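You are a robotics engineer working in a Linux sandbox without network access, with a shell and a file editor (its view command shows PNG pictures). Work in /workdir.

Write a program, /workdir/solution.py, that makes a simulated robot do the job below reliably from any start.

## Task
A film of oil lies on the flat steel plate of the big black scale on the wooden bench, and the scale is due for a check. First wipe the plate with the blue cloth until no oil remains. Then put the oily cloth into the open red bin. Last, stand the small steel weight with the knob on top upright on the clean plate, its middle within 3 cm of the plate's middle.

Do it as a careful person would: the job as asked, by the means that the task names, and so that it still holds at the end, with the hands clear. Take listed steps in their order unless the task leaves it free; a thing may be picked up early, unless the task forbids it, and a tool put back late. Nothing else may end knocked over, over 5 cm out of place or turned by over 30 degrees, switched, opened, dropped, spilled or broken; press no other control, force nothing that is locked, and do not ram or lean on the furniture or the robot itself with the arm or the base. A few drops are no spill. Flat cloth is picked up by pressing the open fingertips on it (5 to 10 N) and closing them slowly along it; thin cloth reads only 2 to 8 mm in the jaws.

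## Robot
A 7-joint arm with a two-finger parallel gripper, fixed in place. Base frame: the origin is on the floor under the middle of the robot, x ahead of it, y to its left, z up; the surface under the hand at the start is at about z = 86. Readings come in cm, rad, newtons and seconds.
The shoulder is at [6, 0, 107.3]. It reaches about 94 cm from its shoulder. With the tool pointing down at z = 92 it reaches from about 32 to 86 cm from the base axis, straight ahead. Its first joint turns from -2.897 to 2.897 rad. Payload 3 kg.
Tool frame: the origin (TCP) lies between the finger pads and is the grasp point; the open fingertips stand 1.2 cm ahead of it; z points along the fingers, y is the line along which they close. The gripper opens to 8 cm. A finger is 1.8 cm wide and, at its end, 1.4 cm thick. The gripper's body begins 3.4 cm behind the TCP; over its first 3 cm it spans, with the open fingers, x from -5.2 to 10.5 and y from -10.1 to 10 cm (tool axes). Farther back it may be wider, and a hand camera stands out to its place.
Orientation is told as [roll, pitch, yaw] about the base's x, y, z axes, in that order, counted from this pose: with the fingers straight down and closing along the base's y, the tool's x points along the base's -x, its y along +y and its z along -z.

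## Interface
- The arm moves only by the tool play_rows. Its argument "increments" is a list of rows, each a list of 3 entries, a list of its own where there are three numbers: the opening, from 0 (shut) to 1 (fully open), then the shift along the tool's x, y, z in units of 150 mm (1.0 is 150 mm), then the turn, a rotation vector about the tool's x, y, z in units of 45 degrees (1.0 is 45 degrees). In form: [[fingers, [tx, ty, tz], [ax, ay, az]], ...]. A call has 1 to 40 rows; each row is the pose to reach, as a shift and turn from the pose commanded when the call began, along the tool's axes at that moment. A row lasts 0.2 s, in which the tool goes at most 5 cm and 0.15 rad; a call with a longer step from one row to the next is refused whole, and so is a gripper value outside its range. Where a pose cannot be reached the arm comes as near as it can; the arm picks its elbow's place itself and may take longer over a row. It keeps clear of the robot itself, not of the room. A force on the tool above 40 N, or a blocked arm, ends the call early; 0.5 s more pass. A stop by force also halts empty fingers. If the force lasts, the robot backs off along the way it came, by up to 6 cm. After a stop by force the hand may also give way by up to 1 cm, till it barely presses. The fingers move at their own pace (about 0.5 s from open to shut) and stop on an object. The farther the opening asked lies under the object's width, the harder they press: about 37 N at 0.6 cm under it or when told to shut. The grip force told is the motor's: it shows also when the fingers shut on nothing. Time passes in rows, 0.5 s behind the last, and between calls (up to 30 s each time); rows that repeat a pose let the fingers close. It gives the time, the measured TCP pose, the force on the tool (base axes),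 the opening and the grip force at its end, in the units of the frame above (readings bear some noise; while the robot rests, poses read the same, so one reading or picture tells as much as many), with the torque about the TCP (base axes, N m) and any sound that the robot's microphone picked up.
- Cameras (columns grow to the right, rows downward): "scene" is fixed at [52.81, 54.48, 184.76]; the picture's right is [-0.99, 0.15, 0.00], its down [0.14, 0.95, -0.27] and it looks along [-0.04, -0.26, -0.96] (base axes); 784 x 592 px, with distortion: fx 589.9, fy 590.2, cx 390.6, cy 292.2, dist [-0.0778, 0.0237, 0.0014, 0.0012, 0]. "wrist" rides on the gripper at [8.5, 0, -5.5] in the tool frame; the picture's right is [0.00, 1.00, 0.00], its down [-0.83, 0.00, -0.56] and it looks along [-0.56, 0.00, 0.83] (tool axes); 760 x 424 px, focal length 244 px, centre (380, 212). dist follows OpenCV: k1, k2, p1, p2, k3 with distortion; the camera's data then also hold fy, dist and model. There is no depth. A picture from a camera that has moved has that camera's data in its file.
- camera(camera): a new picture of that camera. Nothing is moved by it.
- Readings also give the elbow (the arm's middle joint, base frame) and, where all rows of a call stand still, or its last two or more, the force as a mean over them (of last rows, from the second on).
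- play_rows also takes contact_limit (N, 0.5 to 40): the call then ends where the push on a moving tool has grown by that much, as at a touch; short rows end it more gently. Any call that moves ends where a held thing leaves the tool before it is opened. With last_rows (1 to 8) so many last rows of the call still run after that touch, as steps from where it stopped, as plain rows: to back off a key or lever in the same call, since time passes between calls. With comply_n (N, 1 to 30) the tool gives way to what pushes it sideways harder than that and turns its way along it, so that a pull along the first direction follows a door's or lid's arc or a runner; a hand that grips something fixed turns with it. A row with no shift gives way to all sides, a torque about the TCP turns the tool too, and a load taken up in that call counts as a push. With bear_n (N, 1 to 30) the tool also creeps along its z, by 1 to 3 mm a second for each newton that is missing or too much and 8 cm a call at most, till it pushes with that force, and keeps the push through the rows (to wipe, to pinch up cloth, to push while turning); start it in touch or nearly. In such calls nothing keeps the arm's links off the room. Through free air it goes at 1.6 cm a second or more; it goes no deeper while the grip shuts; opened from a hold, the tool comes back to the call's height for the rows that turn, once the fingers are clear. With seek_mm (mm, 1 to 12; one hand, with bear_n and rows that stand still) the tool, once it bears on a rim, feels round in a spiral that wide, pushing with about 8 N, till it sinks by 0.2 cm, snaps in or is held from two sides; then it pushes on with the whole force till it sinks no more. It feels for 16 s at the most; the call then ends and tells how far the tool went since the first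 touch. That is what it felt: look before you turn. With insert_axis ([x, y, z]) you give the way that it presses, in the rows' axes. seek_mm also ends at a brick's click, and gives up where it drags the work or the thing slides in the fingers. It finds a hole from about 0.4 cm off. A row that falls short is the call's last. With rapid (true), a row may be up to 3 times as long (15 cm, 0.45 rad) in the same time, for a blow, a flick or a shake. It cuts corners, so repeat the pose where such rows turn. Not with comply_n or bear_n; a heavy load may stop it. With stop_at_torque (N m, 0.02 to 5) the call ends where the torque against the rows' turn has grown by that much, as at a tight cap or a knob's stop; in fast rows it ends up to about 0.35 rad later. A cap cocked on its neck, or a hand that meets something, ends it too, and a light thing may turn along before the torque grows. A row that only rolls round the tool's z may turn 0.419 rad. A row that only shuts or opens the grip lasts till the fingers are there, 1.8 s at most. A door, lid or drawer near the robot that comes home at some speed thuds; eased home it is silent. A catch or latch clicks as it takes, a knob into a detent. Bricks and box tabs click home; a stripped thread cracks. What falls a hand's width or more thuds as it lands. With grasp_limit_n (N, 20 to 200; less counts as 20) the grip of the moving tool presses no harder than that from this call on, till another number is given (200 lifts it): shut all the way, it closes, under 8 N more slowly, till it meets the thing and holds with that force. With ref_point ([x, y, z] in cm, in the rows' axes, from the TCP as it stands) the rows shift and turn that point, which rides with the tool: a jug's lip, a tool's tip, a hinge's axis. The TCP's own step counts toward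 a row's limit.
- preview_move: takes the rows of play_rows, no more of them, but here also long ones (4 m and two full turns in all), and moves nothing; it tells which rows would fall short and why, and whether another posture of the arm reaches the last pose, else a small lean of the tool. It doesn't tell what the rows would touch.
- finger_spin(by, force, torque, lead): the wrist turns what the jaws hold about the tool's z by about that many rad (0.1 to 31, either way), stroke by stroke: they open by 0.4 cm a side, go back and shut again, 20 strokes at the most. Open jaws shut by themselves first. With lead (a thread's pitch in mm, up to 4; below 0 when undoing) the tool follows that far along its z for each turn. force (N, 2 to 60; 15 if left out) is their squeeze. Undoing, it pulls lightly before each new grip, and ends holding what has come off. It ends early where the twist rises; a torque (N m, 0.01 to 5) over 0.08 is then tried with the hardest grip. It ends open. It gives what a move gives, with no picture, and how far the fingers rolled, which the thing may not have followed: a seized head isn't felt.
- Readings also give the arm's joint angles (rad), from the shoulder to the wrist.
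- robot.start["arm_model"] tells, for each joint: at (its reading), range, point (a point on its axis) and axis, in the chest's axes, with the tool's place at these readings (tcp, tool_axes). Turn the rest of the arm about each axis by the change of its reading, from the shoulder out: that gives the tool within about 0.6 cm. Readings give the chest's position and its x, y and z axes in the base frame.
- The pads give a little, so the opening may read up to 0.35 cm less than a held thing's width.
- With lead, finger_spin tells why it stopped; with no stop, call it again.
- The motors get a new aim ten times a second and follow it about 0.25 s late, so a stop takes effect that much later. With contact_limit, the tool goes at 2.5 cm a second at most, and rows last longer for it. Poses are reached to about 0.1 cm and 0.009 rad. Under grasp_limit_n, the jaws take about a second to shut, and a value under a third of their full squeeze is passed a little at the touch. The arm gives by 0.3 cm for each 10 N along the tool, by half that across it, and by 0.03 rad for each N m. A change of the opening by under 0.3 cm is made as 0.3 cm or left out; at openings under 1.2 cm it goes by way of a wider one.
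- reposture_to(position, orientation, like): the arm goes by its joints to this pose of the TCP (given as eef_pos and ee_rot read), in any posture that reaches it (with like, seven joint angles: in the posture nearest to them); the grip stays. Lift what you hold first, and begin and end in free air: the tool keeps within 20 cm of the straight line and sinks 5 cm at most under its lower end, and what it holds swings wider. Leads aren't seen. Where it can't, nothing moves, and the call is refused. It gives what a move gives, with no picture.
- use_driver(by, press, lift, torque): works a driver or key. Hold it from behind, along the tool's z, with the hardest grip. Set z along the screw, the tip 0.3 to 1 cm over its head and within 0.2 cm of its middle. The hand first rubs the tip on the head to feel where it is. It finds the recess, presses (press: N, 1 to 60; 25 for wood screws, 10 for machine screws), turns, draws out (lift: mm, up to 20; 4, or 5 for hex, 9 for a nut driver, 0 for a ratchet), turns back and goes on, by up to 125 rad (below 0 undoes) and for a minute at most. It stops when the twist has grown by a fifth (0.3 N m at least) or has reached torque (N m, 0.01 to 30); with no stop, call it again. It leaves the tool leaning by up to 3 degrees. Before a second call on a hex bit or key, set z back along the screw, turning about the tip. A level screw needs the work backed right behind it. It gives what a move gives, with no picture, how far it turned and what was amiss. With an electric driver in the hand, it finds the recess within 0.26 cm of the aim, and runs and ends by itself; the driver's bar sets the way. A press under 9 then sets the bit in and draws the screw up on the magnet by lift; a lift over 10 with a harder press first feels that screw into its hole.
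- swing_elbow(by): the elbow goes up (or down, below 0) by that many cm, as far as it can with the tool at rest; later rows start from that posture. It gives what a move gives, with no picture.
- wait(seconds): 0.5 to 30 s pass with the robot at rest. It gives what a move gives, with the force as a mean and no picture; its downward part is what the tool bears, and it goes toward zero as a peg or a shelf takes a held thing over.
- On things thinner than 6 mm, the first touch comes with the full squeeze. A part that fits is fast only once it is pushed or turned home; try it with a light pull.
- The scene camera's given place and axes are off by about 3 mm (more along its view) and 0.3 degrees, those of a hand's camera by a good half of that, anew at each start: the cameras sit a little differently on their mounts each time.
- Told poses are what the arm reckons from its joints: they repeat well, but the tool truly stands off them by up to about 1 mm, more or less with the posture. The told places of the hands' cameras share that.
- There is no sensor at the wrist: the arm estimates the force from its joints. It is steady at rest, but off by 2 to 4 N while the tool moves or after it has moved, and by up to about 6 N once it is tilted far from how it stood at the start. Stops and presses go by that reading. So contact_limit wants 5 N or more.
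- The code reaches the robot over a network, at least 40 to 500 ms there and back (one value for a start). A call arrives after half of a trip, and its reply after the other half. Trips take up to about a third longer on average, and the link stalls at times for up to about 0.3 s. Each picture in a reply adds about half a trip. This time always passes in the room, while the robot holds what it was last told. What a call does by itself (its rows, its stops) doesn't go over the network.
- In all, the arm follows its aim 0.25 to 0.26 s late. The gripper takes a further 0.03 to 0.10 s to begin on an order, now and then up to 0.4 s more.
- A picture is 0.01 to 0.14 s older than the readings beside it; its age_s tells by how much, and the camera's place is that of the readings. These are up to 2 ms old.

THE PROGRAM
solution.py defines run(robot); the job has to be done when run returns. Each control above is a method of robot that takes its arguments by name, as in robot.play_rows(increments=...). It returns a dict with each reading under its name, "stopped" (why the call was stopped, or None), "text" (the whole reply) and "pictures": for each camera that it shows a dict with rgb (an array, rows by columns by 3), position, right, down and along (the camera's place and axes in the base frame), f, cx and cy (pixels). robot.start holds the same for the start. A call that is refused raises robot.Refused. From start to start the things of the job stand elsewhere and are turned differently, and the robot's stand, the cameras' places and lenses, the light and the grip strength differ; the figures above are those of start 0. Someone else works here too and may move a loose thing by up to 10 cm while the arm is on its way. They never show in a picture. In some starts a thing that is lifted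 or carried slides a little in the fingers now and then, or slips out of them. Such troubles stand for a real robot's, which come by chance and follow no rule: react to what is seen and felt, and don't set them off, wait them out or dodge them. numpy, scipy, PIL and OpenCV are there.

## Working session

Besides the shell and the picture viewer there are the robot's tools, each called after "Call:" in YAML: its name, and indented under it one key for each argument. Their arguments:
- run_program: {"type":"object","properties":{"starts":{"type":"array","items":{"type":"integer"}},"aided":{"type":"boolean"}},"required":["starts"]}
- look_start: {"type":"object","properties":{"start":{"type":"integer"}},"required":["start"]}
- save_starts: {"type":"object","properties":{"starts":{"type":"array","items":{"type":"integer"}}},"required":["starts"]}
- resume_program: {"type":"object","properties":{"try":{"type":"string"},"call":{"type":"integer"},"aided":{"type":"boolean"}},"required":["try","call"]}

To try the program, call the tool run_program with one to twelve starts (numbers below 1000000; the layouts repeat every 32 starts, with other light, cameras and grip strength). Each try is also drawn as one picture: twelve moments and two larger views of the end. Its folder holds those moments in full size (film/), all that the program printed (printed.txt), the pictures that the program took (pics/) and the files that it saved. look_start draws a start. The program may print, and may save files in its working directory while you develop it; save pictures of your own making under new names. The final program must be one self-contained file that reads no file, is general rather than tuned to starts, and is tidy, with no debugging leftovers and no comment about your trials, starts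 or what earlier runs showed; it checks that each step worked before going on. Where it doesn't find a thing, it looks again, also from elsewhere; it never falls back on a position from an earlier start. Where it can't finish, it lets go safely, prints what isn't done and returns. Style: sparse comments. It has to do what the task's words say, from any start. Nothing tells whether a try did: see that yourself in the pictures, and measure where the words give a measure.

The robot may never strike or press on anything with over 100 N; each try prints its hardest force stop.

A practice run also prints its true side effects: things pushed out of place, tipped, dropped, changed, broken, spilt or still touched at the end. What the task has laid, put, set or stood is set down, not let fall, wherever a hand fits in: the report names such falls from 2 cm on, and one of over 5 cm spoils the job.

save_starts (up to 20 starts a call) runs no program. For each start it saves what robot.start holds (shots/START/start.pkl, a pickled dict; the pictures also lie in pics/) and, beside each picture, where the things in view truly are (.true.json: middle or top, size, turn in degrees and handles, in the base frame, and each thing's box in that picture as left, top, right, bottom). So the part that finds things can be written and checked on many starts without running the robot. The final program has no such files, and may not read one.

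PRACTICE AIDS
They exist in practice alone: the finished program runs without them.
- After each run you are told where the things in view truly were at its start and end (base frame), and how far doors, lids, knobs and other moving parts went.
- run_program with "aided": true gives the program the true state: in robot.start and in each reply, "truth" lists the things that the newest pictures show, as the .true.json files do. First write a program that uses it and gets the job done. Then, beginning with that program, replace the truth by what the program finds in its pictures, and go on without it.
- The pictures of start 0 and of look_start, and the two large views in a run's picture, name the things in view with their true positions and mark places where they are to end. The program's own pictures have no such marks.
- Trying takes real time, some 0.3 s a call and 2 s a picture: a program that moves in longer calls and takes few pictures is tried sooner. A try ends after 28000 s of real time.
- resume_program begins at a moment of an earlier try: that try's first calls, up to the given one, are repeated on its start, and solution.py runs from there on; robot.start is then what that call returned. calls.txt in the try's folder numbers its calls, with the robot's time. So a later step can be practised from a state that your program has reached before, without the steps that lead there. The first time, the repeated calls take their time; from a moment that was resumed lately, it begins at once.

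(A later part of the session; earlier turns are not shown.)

```bash
cd /workdir; cat src/10_head.py src/20_see.py src/30_weight.py src/35_oil.py
```

```text
"""Wipe the oil off the scale, put the cloth into the bin, stand the weight on the plate.

Lengths are in cm, angles in rad, and places in the base frame.
"""
from collections import namedtuple
from itertools import product

import cv2
import numpy as np
from scipy import ndimage, optimize, spatial
from scipy.spatial.transform import Rotation

BENCH = 86.0
PLATE_Z = BENCH + 5.2
PLATE_HALF = 11.5
PANEL_DEPTH = 8.5
WIPE_REACH = 8.5
BIN_HALF = np.array([8.0, 6.0])
BIN_Z = BENCH + 5.5
CLOTH_AREA = 400.0
CARRY_Z = BENCH + 21.0
HANDLE_DEPTH = 1.6
CLUTTER_Z = BENCH + 4.0
RADIUS, SHOULDER, TOP = 1.38, 3.45, 5.4
# The weight's outline as (height over its foot, radius).
PROFILE = np.array([(0, RADIUS), (SHOULDER, RADIUS), (3.8, 0.5), (4.42, 0.5), (4.8, 0.9), (TOP, 0.68)])
WEIGHT_MAYBE, WEIGHT_SURE = 0.22, 0.36
UP = np.array([0.0, 0.0, 1.0])

Rect = namedtuple("Rect", "xy yaw")
Cloth = namedtuple("Cloth", "xy places depth")
Wall = namedtuple("Wall", "xy normal")
Weight = namedtuple("Weight", "foot axis score")


class Failed(Exception):
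    """A step could not be done."""


class Hindered(Exception):
    """An attempt went wrong, and another one may follow."""


def heading(angle):
    return np.array([np.cos(angle), np.sin(angle)])


def bearing(vector):
    return float(np.arctan2(vector[1], vector[0]))


def unit(vectors):
    return vectors / (np.linalg.norm(vectors, axis=-1, keepdims=True) + 1e-9)


def turned(angle):
    return np.array([heading(angle), heading(angle + np.pi / 2)]).T


def wrapped(angle, period=2 * np.pi):
    return (angle + period / 2) % period - period / 2


def at_height(xy, z):
    xy = np.asarray(xy, float)[..., :2]
    return np.concatenate([xy, np.full(xy.shape[:-1] + (1,), float(z))], -1)


def grid(centre, half, step, yaw=0.0):
    """Square grid of places; the first index runs along the turned x axis."""
    ticks = np.arange(-round(half / step), round(half / step) + 1) * step
    return np.stack(np.meshgrid(ticks, ticks, indexing="ij"), -1) @ turned(yaw).T + centre[:2]


def box_corners(x, y, z):
    return np.array(list(product(x, y, z)), float)


def middle_of(weight):
    return weight.foot + TOP / 2 * weight.axis


def disc(radius):
    return cv2.getStructuringElement(cv2.MORPH_ELLIPSE, (2 * radius + 1,) * 2)


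def morph(mask, operation, radius):
    return cv2.morphologyEx(mask.astype(np.uint8), operation, disc(radius)) > 0


def blur(image, sigma):
    return cv2.GaussianBlur(np.asarray(image, np.float32), (0, 0), sigma)


def blur_within(image, mask, sigma):
    return blur(image * mask, sigma) / (blur(mask, sigma) + 1e-6)


def ramp(value, low, high):
    return np.clip((value - low) / (high - low), 0, 1)


# ---------------------------------------------------------------- seeing

class Shot:
    """A picture as log colour ratios, with its camera; what lies behind the given solids is not valid."""

    def __init__(self, picture, solids):
        self.camera = picture
        self.position = np.asarray(picture["position"], float)
        self.axes = np.array([picture[k] for k in ("right", "down", "along")], float)
        red, green, blue = np.moveaxis(np.log(blur(picture["rgb"], 0.7) + 4), -1, 0)
        self.warm = red - blue
        self.green = green - (red + blue) / 2
        self.light = (red + green + blue) / 3
        hidden = np.zeros(red.shape, np.uint8)
        for solid in solids:
            self.fill(hidden, solid)
        self.valid = ~morph(hidden, cv2.MORPH_DILATE, 5)
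        woody = self.valid & (abs(self.warm - 0.62) < 0.33) & (abs(self.green - 0.09) < 0.08)
        self.wood_warm = float(np.median(self.warm[woody])) if woody.sum() > 500 else 0.6
        self.wood = (self.valid & (abs(self.warm - self.wood_warm - 0.1) < 0.38)
                     & (abs(self.green - 0.08) < 0.13))
        self.red = self.valid & (self.warm > 0.85) & (self.green < -0.35)
        self.blue = self.valid & (self.warm < self.wood_warm - 1.17) & (abs(self.green - 0.05) < 0.12)

    def pixels(self, points):
        camera = self.camera
        local = (np.asarray(points, float) - self.position) @ self.axes.T
        depth = np.maximum(local[..., 2], 1e-3)
        x, y = np.clip(local[..., 0] / depth, -9, 9), np.clip(local[..., 1] / depth, -9, 9)
        if camera.get("dist") is not None:
            k1, k2, p1, p2, k3 = camera["dist"]
            r = np.minimum(x * x + y * y, 1.5)
            gain = 1 + k1 * r + k2 * r ** 2 + k3 * r ** 3
            x, y = (x * gain + 2 * p1 * x * y + p2 * (r + 2 * x * x),
                    y * gain + 2 * p2 * x * y + p1 * (r + 2 * y * y))
        return np.stack([camera["f"] * x + camera["cx"],
                         camera.get("fy", camera["f"]) * y + camera["cy"]], -1).astype(np.float32)

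    def sample(self, points, *images):
        """The images' values at these places; zero outside the picture."""
        where = self.pixels(points)
        shape, count = where.shape[:-1], where.size // 2
        where = np.resize(where, (-(-count // 1024), 1024, 2))
        values = [cv2.remap(np.asarray(image, np.float32), where, None, cv2.INTER_LINEAR)
                  .ravel()[:count].reshape(shape) for image in images]
        return values[0] if len(values) == 1 else values

    def fill(self, canvas, points):
        hull = cv2.convexHull(np.round(self.pixels(points) * 16).astype(np.int32))
        cv2.fillConvexPoly(canvas, hull, 1, shift=4)
        return canvas


def plate_scores(shot, centre, half, step, yaw):
    """For each place, how much it looks like the middle of a plain grey square turned by yaw."""
    places = grid(centre, half + PLATE_HALF + 2, step, yaw)
    warm, green, light, valid = shot.sample(
        at_height(places, PLATE_Z), shot.warm, shot.green, shot.light, shot.valid)
    valid = morph(valid > 0.99, cv2.MORPH_ERODE, 1)
    slopes = [np.hypot(np.gradient(warm, step, axis=k), np.gradient(light, step, axis=k)) * valid
              for k in (0, 1)]
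    steel = (1 - ramp(abs(warm - shot.wood_warm + 0.53), 0.28, 0.42)) * (abs(green) < 0.08)
    plain = np.where(valid, steel * (1 - ramp(np.maximum(*slopes), 0.12, 0.3)), 0.6)
    reach = round(PLATE_HALF / step)
    span = 2 * round((PLATE_HALF - 1.2) / step) + 1
    inside = ndimage.uniform_filter(plain, span, mode="constant")
    sides = []
    for k in (0, 1):
        line = ndimage.uniform_filter1d(np.tanh(slopes[k] / 0.25), span, 1 - k, mode="constant")
        sides += [np.roll(line, reach, k), np.roll(line, -reach, k)]
    score = inside ** 3 * np.mean(np.sqrt(np.maximum(sides, 0)), 0) ** 2
    keep = (slice(reach + 2, -reach - 2),) * 2
    return score[keep], places[keep]


def find_plate(shot, near, within):
    """The plate's middle, with the yaw pointing away from the scale's panel."""
    def best(centre, half, step, yaws):
        found = []
        for yaw in yaws:
            score, places = plate_scores(shot, centre, half, step, yaw)
            found.append((score.max(), yaw, places.reshape(-1, 2)[score.argmax()]))
        return max(found, key=lambda entry: entry[0])

    _, yaw, xy = best(near, within, 0.5, np.radians(np.arange(0, 90, 3)))
    score, yaw, xy = best(xy, 1.5, 0.25, yaw + np.radians(np.arange(-3, 4)))
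    band = box_corners(-PLATE_HALF - np.arange(2, 7), np.arange(-10, 11), [0])[:, :2]
    yaws = yaw + np.arange(4) * np.pi / 2
    wood, valid = np.mean([shot.sample(at_height(band @ turned(a).T + xy, BENCH + 3), shot.wood, shot.valid)
                           for a in yaws], -1).T
    if score < 0.3 or wood.sum() < 0.25 * valid.sum():
        return None
    return Rect(xy, wrapped(yaws[np.argmax(valid - wood)]))


def patches(mask, least):
    labels, count = ndimage.label(mask)
    sizes = np.bincount(labels.ravel(), minlength=count + 1)
    return [labels == k for k in range(1, count + 1) if sizes[k] >= least]


def find_bin(shot, near, within):
    """Fit the bin's outline to the red parts of the picture; the hand and the cloth count for nothing."""
    step = 0.5
    places = grid(near, within + 12, step)
    red = shot.sample(at_height(places, BIN_Z - 2), shot.red) > 0.5
    neutral = ~shot.valid | ndimage.binary_fill_holes(shot.red | morph(shot.blue, cv2.MORPH_DILATE, 3))
    vote = np.where(shot.red, 1.0, np.where(neutral, 0.0, -1.0)).astype(np.float32)
    corners = box_corners(BIN_HALF[0] * np.array([-1, 1]), BIN_HALF[1] * np.array([-1, 1]), (BENCH, BIN_Z))

    def outline(pose):
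        points = corners.copy()
        points[:, :2] = corners[:, :2] @ turned(pose[2] / 8).T + pose[:2]
        return shot.fill(np.zeros(vote.shape, np.uint8), points)

    def misfit(pose):
        return -cv2.sumElems(cv2.copyTo(vote, outline(pose)))[0]

    found = []
    for patch in patches(morph(red, cv2.MORPH_OPEN, 1), 50 / step ** 2):
        starts = [np.r_[places[patch].mean(0), 8 * yaw] for yaw in np.arange(8) * np.pi / 8]
        for start in sorted(starts, key=misfit)[:3]:
            pose = optimize.minimize(misfit, start, method="Nelder-Mead", options=dict(
                initial_simplex=np.vstack([start, start + 1.5 * np.eye(3)]), xatol=0.05, fatol=2)).x
            inside = outline(pose) > 0
            around = morph(inside, cv2.MORPH_DILATE, 6) & ~inside
            hits, misses = (vote[inside] > 0).sum(), (vote[inside] < 0).sum()
            whole = cv2.contourArea(cv2.convexHull(shot.pixels(corners + np.r_[pose[:2], 0])))
            if hits > 4 * misses and hits > 0.3 * whole and shot.red[around].mean() < 0.2:
                found.append(((hits - misses) / whole, Rect(pose[:2], pose[2] / 8)))
    return max(found, key=lambda entry: entry[0])[1] if found else None


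def find_cloth(shot, near, within, room):
    """The blue patch of about the cloth's size that lies among the things on the bench."""
    step = 0.4
    places = grid(near, within + 16, step)
    blue, valid, wood, green, warm = shot.sample(
        np.dstack([places, room.ground(places)]), shot.blue, shot.valid, shot.wood, shot.green, shot.warm)
    found = []
    for patch in patches(morph(blue > 0.5, cv2.MORPH_OPEN, 2), 45 / step ** 2):
        area = patch.sum() * step ** 2
        ring = morph(patch, cv2.MORPH_DILATE, 6) & ~morph(patch, cv2.MORPH_DILATE, 2)
        seen = ring & (valid > 0.99)
        if area > 1.3 * CLOTH_AREA or seen.sum() < 0.5 * ring.sum() or np.median(green[patch]) < -0.035:
            continue
        plain = ((wood > 0.5) | (warm > -0.2))[seen].mean()
        if plain > 0.7:
            found.append((plain * area * (0.3 + wood[seen].mean()), patch))
    if not found:
        return None
    _, patch = max(found, key=lambda entry: entry[0])
    return Cloth(places[patch].mean(0), places[patch], step * ndimage.distance_transform_edt(patch)[patch])


def cloth_at_bin(shot, bin_):
    """The areas of blue that show inside the bin's rim, and outside it."""
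    step = 0.25
    places = grid(bin_.xy, 20, step)
    beyond = rect_distance(places, bin_, BIN_HALF)
    blue = morph(shot.sample(at_height(places, BIN_Z), shot.blue) > 0.5, cv2.MORPH_OPEN, 2)
    cloth = np.zeros_like(blue)
    for patch in patches(blue, 4 / step ** 2):
        cloth |= patch & (beyond[patch].min() < -0.5)
    return (cloth & (beyond < 0)).sum() * step ** 2, (cloth & (beyond > 0.6)).sum() * step ** 2


def find_wall(shot, near, within):
    """The line along which the tall drawer cabinet stands on the bench."""
    step = 0.25
    places = grid(near, within, step)
    away = places - shot.position[:2]
    away /= np.linalg.norm(away, axis=-1, keepdims=True) + 1e-6
    frame = shot.valid & (shot.warm < shot.wood_warm - 0.95) & (abs(shot.green + 0.06) < 0.085)
    foot = shot.sample(at_height(places, BENCH), frame) > 0.5
    for back in (1.0, 2.5):
        foot &= shot.sample(at_height(places - back * away, BENCH), shot.wood) > 0.5
    points = places[foot]
    best = (0, None, None)
    for angle in np.radians(np.arange(0, 180, 0.5)) if len(points) else ():
        across = points @ heading(angle)
        cells = np.floor((across - across.min()) / 0.5).astype(int)
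        middle = across.min() + 0.5 * (np.convolve(np.bincount(cells), [1, 1]).argmax())
        on_line = abs(across - middle) < 0.6
        length = len(np.unique(np.round(points[on_line] @ heading(angle + np.pi / 2))))
        if length + 1e-3 * on_line.sum() > best[0]:
            best = (length + 1e-3 * on_line.sum(), angle, on_line)
    if best[0] < 22:
        return None
    line = points[best[2]]
    xy = line.mean(0)
    normal = np.linalg.svd(line - xy, full_matrices=False)[2][1]
    normal *= -np.sign(normal @ xy)
    return Wall(xy + 0.4 * normal, normal)



# The weight's model has its axes along the weight, aside, and toward the camera.

def circle(height, radius, count):
    angles = np.arange(count + 1) * 2 * np.pi / count
    return np.c_[np.full(count + 1, height), radius * np.cos(angles), radius * np.sin(angles)]


def weight_strokes():
    side = np.c_[np.vstack([np.linspace(*PROFILE[:2], 6), PROFILE[2:]]), np.zeros(10)]
    lines = [side, side * [1, -1, 1]] + [circle(*PROFILE[k], count) for k, count in ((0, 16), (1, 16), (4, 10), (5, 6))]
    return np.vstack([np.stack([line[:-1], line[1:]], 1) for line in lines])


def weight_skin():
    """Patches of the surface: places, and normals whose length is the area."""
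    bands = [((0, 0), PROFILE[0]), (PROFILE[0], (1.7, RADIUS)), ((1.7, RADIUS), PROFILE[1]),
             PROFILE[1:3], PROFILE[3:5], PROFILE[4:6], (PROFILE[5], (TOP, 0))]
    places, normals = [], []
    for low, high in np.array(bands):
        height, radius = (low + high) / 2
        places.append(circle(height, radius, 8)[:-1])
        normals.append(radius * circle(low[1] - high[1], high[0] - low[0], 8)[:-1])
    return np.vstack(places), np.vstack(normals)


def in_sight(points):
    """Which points the weight does not hide itself, for views from below its foot to over its top."""
    views = np.c_[-np.cos(SLANTS), 0 * SLANTS, np.sin(SLANTS)]
    rays = points[None, :, None] + views[:, None, None] * np.arange(0.2, 6, 0.1)[:, None]
    radius = np.interp(rays[..., 0], *PROFILE.T, left=0, right=0)
    return ~(np.hypot(rays[..., 1], rays[..., 2]) < radius - 0.1).any(-1)


SLANTS = np.linspace(0, np.pi, 37)
STROKES = weight_strokes()
SKIN, NORMALS = weight_skin()
STROKES_SEEN, SKIN_SEEN = in_sight(STROKES.mean(1)), in_sight(SKIN)


def mean_by(values, weights):
    return (values * weights).sum(1) / (weights.sum(1) + 1e-6)


class WeightView:
    """Scores poses of the weight by the edges and colours of one picture."""

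    def __init__(self, shot, near, room):
        self.shot, self.room = shot, room
        sigma = max(0.3, 0.08 * shot.camera["f"] / np.linalg.norm(shot.position - at_height(near, BENCH + 3)))
        tensor = 0
        for image, gain in ((shot.light, 1.0), (shot.warm, 1.5)):
            down, right = np.gradient(blur(image, sigma) * gain * np.hypot(sigma, 1.1))
            tensor = tensor + np.array([right ** 2 - down ** 2, 2 * right * down, right ** 2 + down ** 2])
        # Edge directions as doubled angles, so that clutter cancels out.
        self.edges = tensor[:2] / (tensor[2] + 0.04 ** 2) * shot.valid
        self.busy = blur(np.hypot(*self.edges), 8 * sigma + 2)
        tint = shot.warm - shot.wood_warm
        self.steel = (abs(tint + 0.45) < 0.8) & (abs(shot.green - 0.04) < 0.14) | ~shot.valid
        self.grey = ramp(-tint, 0.1, 0.35) * self.steel * shot.valid
        self.foreign = ~(shot.wood | shot.blue) & shot.valid

    def parts(self, feet, axes):
        shot, room = self.shot, self.room
        view = unit(shot.position - feet - TOP / 2 * axes)
        aside = unit(np.cross(axes, view))
        frames = np.stack([axes, aside, np.cross(aside, axes)], 1)
        cosine = np.clip(np.sum(axes * view, -1, keepdims=True), -1, 1)
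        sine = np.sqrt(1 - cosine ** 2)
        slant = np.round(np.arccos(-cosine[:, 0]) / SLANTS[1]).astype(int)
        on_plate = feet[:, 2:] > PLATE_Z - 1

        strokes = np.subtract(*(shot.pixels(feet[:, None] + STROKES[:, k] @ frames) for k in (0, 1)))
        length = np.linalg.norm(strokes, axis=-1) * STROKES_SEEN[slant]
        right, down = np.moveaxis(unit(strokes), -1, 0)
        middles = STROKES.mean(1)
        first, second = shot.sample(feet[:, None] + middles @ frames, *self.edges)
        support = (down ** 2 - right ** 2) * first - 2 * right * down * second
        upper = (middles[:, 0] - TOP / 2) * sine - middles[:, 2] * cosine > 0
        halves = [mean_by(support, length * half) for half in (upper, ~upper, middles[:, 1] > 0, middles[:, 1] < 0)]
        outline = mean_by(support, length)
        weakest = np.min(halves, 0)

        # Polished steel looks grey where it mirrors the room above, elsewhere like the bench.
        normals = NORMALS @ frames
        area = np.sum(normals * view[:, None], -1).clip(0) * SKIN_SEEN[slant]
        skyward = 2 * area * normals[..., 2] / np.sum(NORMALS ** 2, -1) - view[:, 2:] > 0
        steel, grey = shot.sample(feet[:, None] + SKIN @ frames, self.steel, self.grey)

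        around = np.clip(1.15 * circle(0, 1, 16)[:-1, 1:], -1, 1)
        low, high = -RADIUS * abs(cosine), np.maximum(TOP * sine + 0.7 * abs(cosine), SHOULDER * sine + RADIUS * abs(cosine))
        along = (low + high - TOP * sine) / 2 + ((high - low) / 2 + 0.8) * around[:, 1]
        ring = ((feet + TOP / 2 * axes)[:, None] + (RADIUS + 0.8) * around[:, :1] * aside[:, None]
                + along[..., None] * np.cross(view, aside)[:, None])
        rays = ring - shot.position
        on_bench, on_top = (ring + rays * (z - ring[..., 2:]) / np.minimum(rays[..., 2:], -1e-3) for z in (BENCH, PLATE_Z))
        bare = np.where(on_plate, rect_distance(on_top, room.plate, PLATE_HALF) < -0.8,
                        (room.wall_distance(on_bench) > 0) & (room.fixture_distance(on_bench) > 0)
                        & (room.fixture_distance(on_top) > 0))
        foreign, busy = shot.sample(ring, self.foreign, np.hypot(*self.edges))
        crowded = (np.where(on_plate, 0.6 * busy, foreign) * bare).mean(1)
        return outline, weakest, mean_by(steel, area), mean_by(grey, area * skyward), crowded, bare.mean(1)

    def score(self, feet, axes):
        outline, weakest, steel, grey, crowded, bare = self.parts(feet, axes)
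        return ((outline + weakest) / 2 * steel * ramp(grey, -0.2, 0.8) * (1 - ramp(crowded, 0.08, 0.8))
                * ramp(bare, -0.4, 0.55))


def weight_poses(places, floors, angles):
    """Feet and axes of weights whose body is over these places; an angle of nan means upright."""
    lying = np.isfinite(angles)[:, None]
    axes = np.where(lying, at_height(heading(np.nan_to_num(angles)).T, 0), UP)
    return np.c_[places, floors] + lying * (RADIUS * UP - SHOULDER / 2 * axes), axes


def best_weights(views, room, places, angles):
    floors = room.ground(places)
    scores = np.array([np.mean([view.score(*weight_poses(places, floors, np.full(len(places), angle)))
                                for view in views], 0) for angle in angles])
    return scores.max(0), angles[scores.argmax(0)]


def refined_weight(views, room, place, angle, reach=0.45):
    for half, step, turn in ((reach, 0.15, 0.12), (0.15, 0.05, 0.04)):
        places = grid(place, half, step).reshape(-1, 2)
        scores, angles = best_weights(views, room, places, np.unique(angle + turn * np.arange(-2, 3)))
        place, angle = places[scores.argmax()], angles[scores.argmax()]
    feet, axes = weight_poses(place[None], room.ground(place[None]), np.array([angle]))
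    return Weight(feet[0], axes[0], float(scores.max()))


def track_weight(shots, weight, room):
    """The same pose of the weight, fitted anew."""
    place = (weight.foot + SHOULDER / 2 * weight.axis)[:2]
    angle = np.nan if weight.axis[2] > 0.5 else bearing(weight.axis)
    return refined_weight([WeightView(shot, place, room) for shot in shots], room, place, angle, 0.9)


def find_weights(shot, near, within, room, count=1):
    """The likeliest poses of the weight, upright or lying, the best first."""
    view = WeightView(shot, near, room)
    places = grid(near, within, 0.3).reshape(-1, 2)
    places = places[room.may_hold_weight(places)]
    floors = room.ground(places)
    busy, grey, foreign = shot.sample(np.c_[places, floors + 2], view.busy, blur(view.grey, 9), blur(view.foreign, 25))
    places = places[(busy > 0.12) & (grey > 0.03) & ((floors > BENCH) | (foreign < 0.75))]
    found = []
    for angles in (np.array([np.nan]), np.arange(18) * np.pi / 9) if len(places) else ():
        scores, angles = best_weights([view], room, places, angles)
        for _ in range(count + 2):
            k = scores.argmax()
            found.append(refined_weight([view], room, places[k], angles[k]))
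            scores[np.linalg.norm(places - places[k], axis=1) < 1.0] = -1
    distinct = []
    for weight in sorted(found, key=lambda entry: -entry.score):
        if all(np.linalg.norm(middle_of(weight) - middle_of(other)) > 5 for other in distinct):
            distinct.append(weight)
    return distinct[:count]


def find_oil(shots, plate):
    """Places on the plate that are yellower than the steel around them in every picture that shows them."""
    places = grid(plate.xy, PLATE_HALF - 1.0, 0.125, plate.yaw)
    rounded = rect_distance(places, plate, PLATE_HALF - 2.5) < 1.6
    oily, shown = rounded.copy(), np.zeros_like(rounded)
    for shot in shots:
        yellow, seen = shot.sample(at_height(places, PLATE_Z), shot.warm / 2 + shot.green,
                                   shot.valid & (shot.warm > shot.wood_warm - 0.9))
        seen = morph(seen > 0.99, cv2.MORPH_ERODE, 6) & rounded
        for _ in range(2):
            yellow = yellow - blur_within(yellow, seen, 8)
        oily &= morph(seen & (blur_within(yellow, seen, 1.6) > 0.028), cv2.MORPH_DILATE, 3) | ~seen
        shown |= seen
    return places[oily & shown] if shown.mean() > 0.85 else None
```

```bash
cd /workdir; cat src/40_arm.py src/50_room.py src/60_plan.py
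```

```text
# ---------------------------------------------------------------- moving

# A pose is (x, y, z, yaw, lean x, lean y); the lean is the way the fingers point, times its angle.
FINGERS_DOWN = np.diag([-1.0, 1.0, -1.0])
CAMERA = np.array([8.5, 0.0, -5.5])


def pose_of(position, yaw, lean=(0.0, 0.0)):
    return np.r_[position, yaw, lean]


def pitched(position, yaw, pitch):
    """The tool turned about its closing line; a positive pitch lowers the camera."""
    return pose_of(position, yaw, pitch * heading(yaw))


def rotation_of(pose):
    pose = np.asarray(pose, float)
    zero = np.zeros_like(pose[..., 0])
    lean = Rotation.from_rotvec(np.stack([pose[..., 5], -pose[..., 4], zero], -1))
    yaw = Rotation.from_rotvec(np.stack([zero, zero, pose[..., 3]], -1))
    return (lean * yaw).as_matrix() @ FINGERS_DOWN


def shifted(pose, by):
    return pose + np.r_[by, 0, 0, 0]


def raised(pose, z):
    return np.r_[pose[:2], z, pose[3:]]


def drawn_back(pose, by):
    return shifted(pose, -by * rotation_of(pose)[:, 2])


class Arm:
    def __init__(self, robot):
        self.robot = robot
        self.state = robot.start
        self.opening = float(np.clip(self.gap / 8, 0, 1))
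        model = robot.start["arm_model"]
        shoulder, elbow, wrist = (np.array(model["point"][k]) for k in (1, 3, 5))
        self.shoulder = shoulder + robot.start["chest position"]
        self.upper_arm = np.linalg.norm(elbow - shoulder)
        self.length = self.upper_arm + np.linalg.norm(wrist - elbow)
        offset = np.array(model["tool_axes"]) @ (wrist - model["tcp"])
        self.wrist_back, self.wrist_aside = -offset[2], np.hypot(*offset[:2])
        self.roll_range = model["range"][6]

    @property
    def position(self):
        return np.array(self.state["eef_pos"], float)

    @property
    def rotation(self):
        return Rotation.from_euler("xyz", self.state["ee_rot"]).as_matrix() @ FINGERS_DOWN

    @property
    def gap(self):
        return self.state["finger_gap"]

    @property
    def pose(self):
        fingers = self.rotation[:, 2]
        lean = np.arccos(np.clip(-fingers[2], -1, 1)) * heading(bearing(fingers))
        upright = rotation_of(pose_of([0, 0, 0], 0, lean)) @ FINGERS_DOWN
        yaw = bearing(-(upright.T @ self.rotation)[:, 0])
        rough = self.facing(self.position) - self.state["joint angles"][6]
        return pose_of(self.position, rough + wrapped(yaw - rough), lean)

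    def facing(self, place):
        return bearing(place[:2] - self.shoulder[:2])

    def within_roll(self, yaw, place):
        """The same yaw, counted so that it lies nearest to the middle of the last joint's range."""
        middle = self.facing(place) - np.mean(self.roll_range)
        return middle + wrapped(yaw - middle)

    def rows(self, poses, step, turn):
        position, rotation, last = self.position, self.rotation, self.pose
        rows = []
        for pose in poses:
            change = pose - last
            count = max(1, int(np.ceil(max(np.linalg.norm(change[:3]) / step,
                                           (abs(change[3]) + np.linalg.norm(change[4:])) / turn))))
            for between in np.linspace(last, pose, count + 1)[1:]:
                shift = rotation.T @ (between[:3] - position) / 15
                spin = Rotation.from_matrix(rotation.T @ rotation_of(between)).as_rotvec() / (np.pi / 4)
                rows.append((between, [self.opening, shift.tolist(), spin.tolist()]))
            last = pose
        return rows

    def play(self, rows, **options):
        self.state = self.robot.play_rows(increments=rows, **options)
        trace(self, options)
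        return self.state["stopped"]

    def follow(self, poses, step=3.0, turn=0.13, **options):
        """Go through the poses in turn; returns why the arm stopped early, if it did."""
        for k, _ in enumerate(poses):
            rows = self.rows(poses[:k + 1], step, turn)
            if len(rows) > 39:
                part = poses[:k] or [rows[37][0]]
                return (self.follow(part, step, turn, **options)
                        or self.follow(poses[k:], step, turn, **options))
        return self.play([row for _, row in rows + rows[-1:]], **options)

    def reaches(self, poses):
        rows = [row for _, row in self.rows(poses, 12, 0.5)]
        try:
            text = self.robot.preview_move(increments=rows)["text"]
        except self.robot.Refused:
            return False
        return "every row is in reach" in text

    def swing_to(self, pose):
        """Go there by the joints, into a posture with the elbow upright."""
        facing = self.facing(pose)
        self.state = self.robot.reposture_to(
            position=pose[:3].tolist(), like=[facing, -0.4, 0.0, 2.3, 0.0, 1.3, facing - pose[3]],
            orientation=Rotation.from_matrix(rotation_of(pose) @ FINGERS_DOWN).as_euler("xyz").tolist())
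        trace(self, "swing")

    def set_fingers(self, *gaps, **options):
        self.opening = gaps[-1] / 8
        return self.play([[gap / 8, [0, 0, 0], [0, 0, 0]] for gap in gaps], **options)

    def solids(self, camera):
        """Convex parts of the robot that stand in this camera's view."""
        hand = [box_corners((-2, 2), (-11, 11), (-3.4, -7 if camera == "wrist" else -12))]
        for side in (-1, 1):
            tip = box_corners((-1, 1), side * (self.gap / 2 + np.array([0, 1.5])), (1.3, -0.8))
            root = box_corners((-1.3, 1.3), side * (self.gap / 2 + np.array([0, 2.9])), (-2.3, -3.6))
            hand.append(np.vstack([tip, root]))
        hand = [part @ self.rotation.T + self.position for part in hand]
        if camera == "wrist":
            return hand
        ball = 6.5 * unit(box_corners(*[(-1, 0, 1)] * 3))
        along = self.rotation[:, 2]
        joints = [self.shoulder - 30 * UP, self.shoulder, np.array(self.state["elbow"]),
                  self.position - self.wrist_back * along, self.position - 14 * along]
        return hand + [np.vstack([ball + first, ball + second]) for first, second in zip(joints, joints[1:])]

    def look(self, camera="wrist"):
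        return Shot(self.robot.camera(camera=camera)["pictures"][camera], self.solids(camera))


# ---------------------------------------------------------------- keeping clear

UNSAFE = 100.0


def finger_points(gap):
    parts = []
    for side in (-1, 1):
        parts += [box_corners((-0.9, 0.9), side * (gap / 2 + np.array([0, 1.4])), (1.2, -0.6)),
                  box_corners((-1.2, 1.2), side * (gap / 2 + np.array([1.0, 2.6])), (-2.3,))]
    return np.vstack(parts)


def body_points():
    """The gripper's body, the box on its one side, the camera on the other, and the last link."""
    across = np.linspace(-10.2, 10.2, 15)
    camera = [(x, y, z) for x, z in ((9.6, -4.9), (11.1, -6.8), (7.9, -6.2), (6.5, -7.5), (4.5, -8.3))
              for y in (-1.8, 1.8)]
    link = [np.r_[4.6 * heading(a), z] for a in np.arange(8) * np.pi / 4 for z in (-11, -20, -29)]
    return np.vstack([box_corners((-1.9, 1.9), across, (-3.4,)),
                      box_corners((-3.0, 3.0), across[::2], (-7.5, -12.0)),
                      box_corners((-5.3, -4.0, -3.0), (-1.8, 0, 1.8), (-4.4, -8.2)),
                      box_corners((-3.7, 3.7), (-9.0,), (-11.0, -15.0)), camera, link])


def rect_distance(points, rect, half, offset=0.0):
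    """Signed distance in plan from a rectangle, whose middle lies offset along the yaw."""
    beyond = abs((points[..., :2] - rect.xy) @ turned(rect.yaw) - [offset, 0]) - half
    return np.linalg.norm(np.maximum(beyond, 0), axis=-1) + np.minimum(beyond.max(-1), 0)


def prism_distance(aside, above):
    return np.hypot(np.maximum(aside, 0), np.maximum(above, 0)) + np.minimum(np.maximum(aside, above), 0)


class Room:
    """What is known to stand on the bench, and how well poses of the hand keep off it."""

    def __init__(self, arm):
        self.arm = arm
        self.plate = self.bin = self.wall = self.weight = None
        self.clutter = []
        self.body = body_points()

    def panel_distance(self, points):
        return rect_distance(points, self.plate, (PLATE_HALF + PANEL_DEPTH / 2, PLATE_HALF + 1),
                             0.5 - PANEL_DEPTH / 2)

    def ground(self, places):
        height = np.where(self.panel_distance(places) < 0, BENCH + 3.4, BENCH)
        return np.where(rect_distance(places, self.plate, PLATE_HALF) < 0, PLATE_Z, height)

    def along_plate(self, places):
        return (places[..., :2] - self.plate.xy) @ heading(self.plate.yaw)

    def fixture_distance(self, places):
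        """Distance in plan from the scale and the bin."""
        distance = self.panel_distance(places)
        return np.minimum(distance, rect_distance(places, self.bin, BIN_HALF)) if self.bin else distance

    def may_hold_weight(self, places):
        return ((self.fixture_distance(places) > 0.3) & (self.wall_distance(places) > 0.8 - HANDLE_DEPTH)
                & (self.along_plate(places) > -PLATE_HALF)
                | (rect_distance(places, self.plate, PLATE_HALF) < -0.5))

    def map_clutter(self, centre, shots, covered):
        """Things may stand wherever no picture shows wood or the thing to be picked up."""
        places = grid(centre, 40, 0.5)
        free = np.zeros(places.shape[:2], bool)
        for shot in shots:
            free |= shot.sample(at_height(places, BENCH), shot.wood | covered(shot)) > 0.5
        free |= (self.fixture_distance(places) < 1.5) | (self.wall_distance(places) < 0)
        free = morph(free, cv2.MORPH_CLOSE, 2)
        # The wide ones at the back of the bench may be tall.
        tall = morph(~free, cv2.MORPH_ERODE, 8) & (self.along_plate(places) > PLATE_HALF + 10)
        self.clutter = [(places[0, 0], 0.5 * ndimage.distance_transform_edt(~mask), top)
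                        for mask, top in ((~free, CLUTTER_Z), (tall, BENCH + 45)) if mask.any()]

    def wall_distance(self, points):
        if self.wall is None:
            return np.full(points.shape[:-1], 99.0)
        return (points[..., :2] - self.wall.xy) @ self.wall.normal - HANDLE_DEPTH

    def thing_distance(self, points, with_weight):
        z = points[..., 2]
        gaps = [z - BENCH,
                prism_distance(rect_distance(points, self.plate, PLATE_HALF), z - PLATE_Z),
                prism_distance(self.panel_distance(points), z - BENCH - 3.8)]
        if self.bin:
            gaps.append(prism_distance(abs(rect_distance(points, self.bin, BIN_HALF) + 0.2) - 0.3, z - BIN_Z))
        if self.weight and with_weight:
            middle = middle_of(self.weight)
            gaps.append(prism_distance(np.linalg.norm(points[..., :2] - middle[:2], axis=-1) - 2.8 + self.weight.axis[2],
                                       z - middle[2] - 1.4 - 1.3 * self.weight.axis[2]))
        for corner, distance, top in self.clutter:
            cells = np.moveaxis((points[..., :2] - corner) / 0.5, -1, 0)
            aside = ndimage.map_coordinates(distance, cells, order=1, cval=9.0)
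            gaps.append(prism_distance(aside, z - top) + 0.5)
        return np.min(gaps, 0)

    def rate(self, poses, gap, with_weight=False, support=None):
        """A cost for each pose that grows as it gets tight. The fingertips may touch the support."""
        arm, poses = self.arm, np.atleast_2d(poses)
        rotations = rotation_of(poses)
        fingers, body = (np.einsum("nij,pj->npi", rotations, points) + poses[:, None, :3]
                         for points in (finger_points(gap), self.body))
        if support is not None:
            fingers[..., 2] = np.maximum(fingers[..., 2], np.reshape(support, (-1, 1)) + 2.0)

        along = rotations[:, :, 2]
        flange = poses[:, :3] - arm.wrist_back * along
        to_shoulder = arm.shoulder - flange
        back = to_shoulder - np.sum(to_shoulder * along, -1, keepdims=True) * along
        back /= np.linalg.norm(back, axis=-1, keepdims=True)
        wrist = flange + arm.wrist_aside * back
        span = np.linalg.norm(wrist - arm.shoulder, axis=-1)
        roll = np.arctan2(np.sum(np.cross(back, rotations[:, :, 0]) * along, -1),
                          np.sum(back * rotations[:, :, 0], -1))
        roll_spare = np.ptp(arm.roll_range) / 2 - abs(wrapped(roll - np.mean(arm.roll_range)))
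        joint = wrist[:, None] + np.cross(along, back)[:, None] * np.array([-8, 0, 8])[:, None]

        tips = [(self.thing_distance(fingers, with_weight).min(1), 0.5),
                (self.wall_distance(fingers).min(1) + 0.3, 0.7)]
        rest = [(self.thing_distance(body, with_weight).min(1), 0.7),
                (self.thing_distance(joint, with_weight).min(1) - 6, 1.5),
                (self.wall_distance(body).min(1), 1.5),
                (self.wall_distance(joint).min(1) - 6, 1.5),
                (arm.length - span, 0.7), (span - 26, 3.0), (10 * roll_spare - 1.5, 2.0)]
        cost = sum(np.exp(np.minimum(-spare / scale, 30)) for spare, scale in tips + rest)
        return cost + 0.02 * roll ** 2 + UNSAFE * (np.min([spare for spare, _ in rest], 0) < 0.2)

    def route(self, goal, gap, with_weight=True):
        """Poses that lead from here to the goal with the best clearance."""
        here = self.arm.pose
        routes = [[goal]]
        for rise, inward in product((0, 4, 10), (0, 0.4, 0.9)):
            ends = [raised(pose, max(here[2], goal[2]) + rise) for pose in (here, goal)]
            inner = [shifted(pose, inward * at_height(self.plate.xy - pose[:2], 0)) for pose in ends]
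            routes.append([ends[0], *inner, ends[1], goal])

        def cost(poses):
            corners = np.array([here, *poses])
            between = np.linspace(corners[:-1], corners[1:], 12).reshape(-1, 6)
            length = np.linalg.norm(np.diff(corners[:, :3], axis=0), axis=1).sum()
            return self.rate(between, gap, with_weight).max() + 0.008 * length

        corners = np.array([here, *min(routes, key=cost)])
        return list(corners[1:][np.linalg.norm(np.diff(corners, axis=0), axis=1) > 1e-3]) or [goal]


# ---------------------------------------------------------------- planning

Plan = namedtuple("Plan", "cost grip put gap width")


def grip_poses(arm, weight, wanted):
    """Ways to grip the weight: pose, cost, the weight's axis once the jaws have lined it up, its width."""
    for turn, pitch in product(np.radians(np.arange(-180, 180, 5)), np.radians(np.arange(-48, 46, 4))):
        lean = np.sign(pitch) * at_height(heading(turn), 0)
        if weight.axis[2] > 0.5:
            for height, back in product((2.6, 3.0, 3.4), (0, 0.35)):
                pose = pitched(weight.foot + height * UP - back * lean, arm.within_roll(turn, weight.foot), pitch)
                yield pose, 0.1 * pitch ** 2 + 0.15 * (height - 2.6) + 0.4 * back, weight.axis, 2 * RADIUS
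            continue
        yaw = arm.within_roll(bearing(weight.axis) + turn, weight.foot)
        lean = np.sign(pitch) * at_height(heading(yaw), 0)
        skew = wrapped(turn, np.pi / 2)
        across = abs(wrapped(turn, np.pi)) < np.pi / 4
        if wanted == "stand" and not (across and abs(skew) < 0.2 and lean @ weight.axis < 0 and abs(pitch) > 0.4):
            continue
        axis = at_height(heading(bearing(weight.axis) + skew), 0)
        lowest = 1.2 * np.cos(pitch) + 0.9 * abs(np.sin(pitch)) + 0.3 - RADIUS
        along = TOP / 2 if not across else 2.3 if wanted == "stand" else 1.8
        for higher, back in ((0, 0), (0.4, 0), (0, 0.7), (0, 1.4))[:4 if across and wanted == "lay" else 3]:
            place = weight.foot + along * weight.axis + (lowest + higher) * UP - back * lean
            yield (pitched(place, yaw, pitch), 0.5 * higher + 0.6 * back + (2.5 if across else 6.0) * skew ** 2
                   + 0.5 * (not across), axis, 2 * RADIUS if across else TOP)


def rated_grips(room, weight, wanted, count):
    poses, costs, axes, widths = (np.array(column) for column in zip(*grip_poses(room.arm, weight, wanted)))
    support = weight.foot[2] - RADIUS * (1 - weight.axis[2])
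    gaps = np.where(widths > 3, 7.8, 5.6)
    for gap in np.unique(gaps):
        costs[gaps == gap] += room.rate(poses[gaps == gap], gap, support=support)
    for k in np.argsort(costs)[:count]:
        rotation, place = rotation_of(poses[k]), poses[k][:3]
        foot = weight.foot
        if weight.axis[2] < 0.5:
            foot = place + np.r_[turned(bearing(axes[k]) - bearing(weight.axis)) @ (foot - place)[:2], foot[2] - place[2]]
        yield Plan(costs[k], poses[k], None, gaps[k], widths[k]), rotation.T @ (foot - place), rotation.T @ axes[k]


def put_poses(room, pitches):
    yaws = room.arm.within_roll(np.radians(np.arange(-180, 180, 15)), room.plate.xy)
    return np.array([pitched(np.zeros(3), yaw, pitch) for yaw, pitch in product(yaws, pitches)])


def standing_plans(room, weight, count=16):
    """Grips from which the weight can be stood on the plate; a few degrees of tilt right themselves."""
    puts = put_poses(room, np.radians(np.arange(-56, 46, 4)))
    rotations = rotation_of(puts)
    for plan, foot, axis in rated_grips(room, weight, "stand", count):
        tilt = np.arccos(np.clip((rotations @ axis)[:, 2], -1, 1))
        fit = tilt < (0.02 if weight.axis[2] > 0.5 else 0.33)
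        if fit.any():
            poses = puts[fit].copy()
            poses[:, :3] = at_height(room.plate.xy, PLATE_Z) + RADIUS * np.sin(tilt[fit, None]) * UP - rotations[fit] @ foot
            cost = (plan.cost + room.rate(poses, plan.gap, support=PLATE_Z) + 8 * tilt[fit] ** 2
                    + 0.03 * (poses[:, 3] - plan.grip[3]) ** 2)
            yield plan._replace(cost=cost.min(), put=poses[cost.argmin()])


def laying_plans(room, weight, count=10):
    """Grips for a weight that lies awkwardly, to lay it on the plate so that it can then be stood up."""
    ease = []
    for angle in np.arange(12) * np.pi / 6:
        axis = at_height(heading(angle), 0)
        laid = Weight(at_height(room.plate.xy, PLATE_Z + RADIUS) - TOP / 2 * axis, axis, 1)
        ease.append(min([plan.cost for plan in standing_plans(room, laid, 3)], default=UNSAFE))
    for plan, foot, axis in rated_grips(room, weight, "lay", count):
        poses = put_poses(room, [plan.grip[4:] @ heading(plan.grip[3])])
        rotations = rotation_of(poses)
        axes = rotations @ axis
        poses[:, :3] = at_height(room.plate.xy, PLATE_Z + RADIUS) - rotations @ (foot + TOP / 2 * axis)
        later = np.interp(np.arctan2(axes[:, 1], axes[:, 0]), np.arange(12) * np.pi / 6, ease, period=2 * np.pi)
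        cost = (plan.cost + room.rate(poses, plan.gap, support=PLATE_Z) + 0.5 * later + 0.8
                + 0.03 * (poses[:, 3] - plan.grip[3]) ** 2)
        yield plan._replace(cost=cost.min(), put=poses[cost.argmin()])


def view_poses(room, target, distance, turn=0.0):
    """Poses from which the hand's camera sees the target from as nearly above as the room allows."""
    arm, poses, costs = room.arm, [], []
    for yaw, pitch, slant in product(np.radians(np.arange(-90, 91, 15)), (0, 0.2, 0.4), (0.3, 0.45, 0.6, 0.8)):
        if 0.1 < slant - pitch < 0.7:
            pose = pitched(np.zeros(3), arm.facing(target) + yaw, pitch)
            camera = target + distance * np.r_[-np.sin(slant) * heading(pose[3]), np.cos(slant)]
            poses.append(shifted(pose, camera - rotation_of(pose) @ CAMERA))
            costs.append(0.5 * slant ** 2 + 0.2 * pitch + 0.2 * (yaw - turn) ** 2)
    costs = costs + 3 * room.rate(poses, 8.0, with_weight=True)
    return [poses[k] for k in np.argsort(costs)[:10] if costs[k] < UNSAFE]


def pinch_poses(room, cloth):
    """Pinches near the cloth's middle with both fingertips on it, at one level; as (pose, gap)."""
    outside = np.ones(len(cloth.places), bool)
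    if room.bin:
        outside = rect_distance(cloth.places, room.bin, BIN_HALF) > 1.0
    if not outside.any():
        return []
    middle = cloth.places[outside].mean(0)
    off = np.linalg.norm(cloth.places - middle, axis=1)
    spots = cloth.places[np.r_[off.argmin(), np.flatnonzero(outside & (cloth.depth > 1.0))[::25]]]
    cells = spatial.cKDTree(cloth.places)
    poses = np.array([pose_of(np.r_[xy, room.ground(xy) + 1.4], room.arm.facing(xy) + turn)
                      for xy, turn in product(spots, np.radians(np.arange(-90, 90, 15)))])
    found = []
    for gap in (8.0, 5.0):
        tips = poses[:, None, :2] + (gap / 2 + 0.7) * np.array([[-1], [1]]) * heading(poses[:, 3] + np.pi / 2).T[:, None]
        level = (abs(room.ground(tips) + 1.4 - poses[:, 2:3]) < 0.1).all(1) & (abs(poses[:, 2] - BENCH - 4.8) > 0.1)
        costs = (room.rate(poses, gap, True, poses[:, 2] - 1.4) + 0.3 * np.linalg.norm(poses[:, :2] - middle, axis=1)
                 + cells.query(tips)[0].sum(1) + 0.2 * (8 - gap) + UNSAFE * ~level)
        found += [(costs[k], poses[k], gap) for k in np.argsort(costs)[:5] if costs[k] < UNSAFE]
    return [entry[1:] for entry in sorted(found, key=lambda entry: entry[0])]


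def wiping_paths(plate, oil):
    """Blot each oily spot, then spiral inward both ways, so that no drops are pushed over the edge."""
    left = np.zeros((1, 2)) if oil is None or not len(oil) else (oil - plate.xy) @ turned(plate.yaw)
    while len(left):
        spot = np.linalg.norm(left - left[0], axis=1) < 9
        yield [np.clip(left[spot].mean(0), -WIPE_REACH, WIPE_REACH)] * 11
        left = left[~spot]
    for way in (1, -1):
        yield [min(WIPE_REACH, 0.6 * k) * np.sqrt(2) * heading(np.pi * (1.25 - way * k / 2)) for k in range(18, -1, -1)]


def drop_poses(room):
    """Poses deep in the bin, with the hanging cloth's width along it.

    Far from the scale the hand leans, which keeps the forearm away from what stands beyond the bench.
    """
    away = room.bin.xy - room.plate.xy
    lean = np.arcsin(np.clip((np.linalg.norm(away) - 24) / 35, 0, 0.5)) * unit(away)
    poses, costs = [], []
    for side, skew, z in product((0, np.pi), (0, -0.2, 0.2), np.arange(BENCH + 3.5, BENCH + 10, 0.5)):
        yaw = room.arm.within_roll(room.bin.yaw + side + skew, room.bin.xy)
        poses.append(pose_of(at_height(room.bin.xy - 1.5 * lean, z), yaw, lean))
        costs.append(0.25 * (z - BENCH) + 5 * skew ** 2 + 0.3 * (yaw - room.arm.facing(room.bin.xy)) ** 2)
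    costs = costs + room.rate(poses, 2.8)
    return [poses[k] for k in np.argsort(costs)[:10] if costs[k] < UNSAFE]
```

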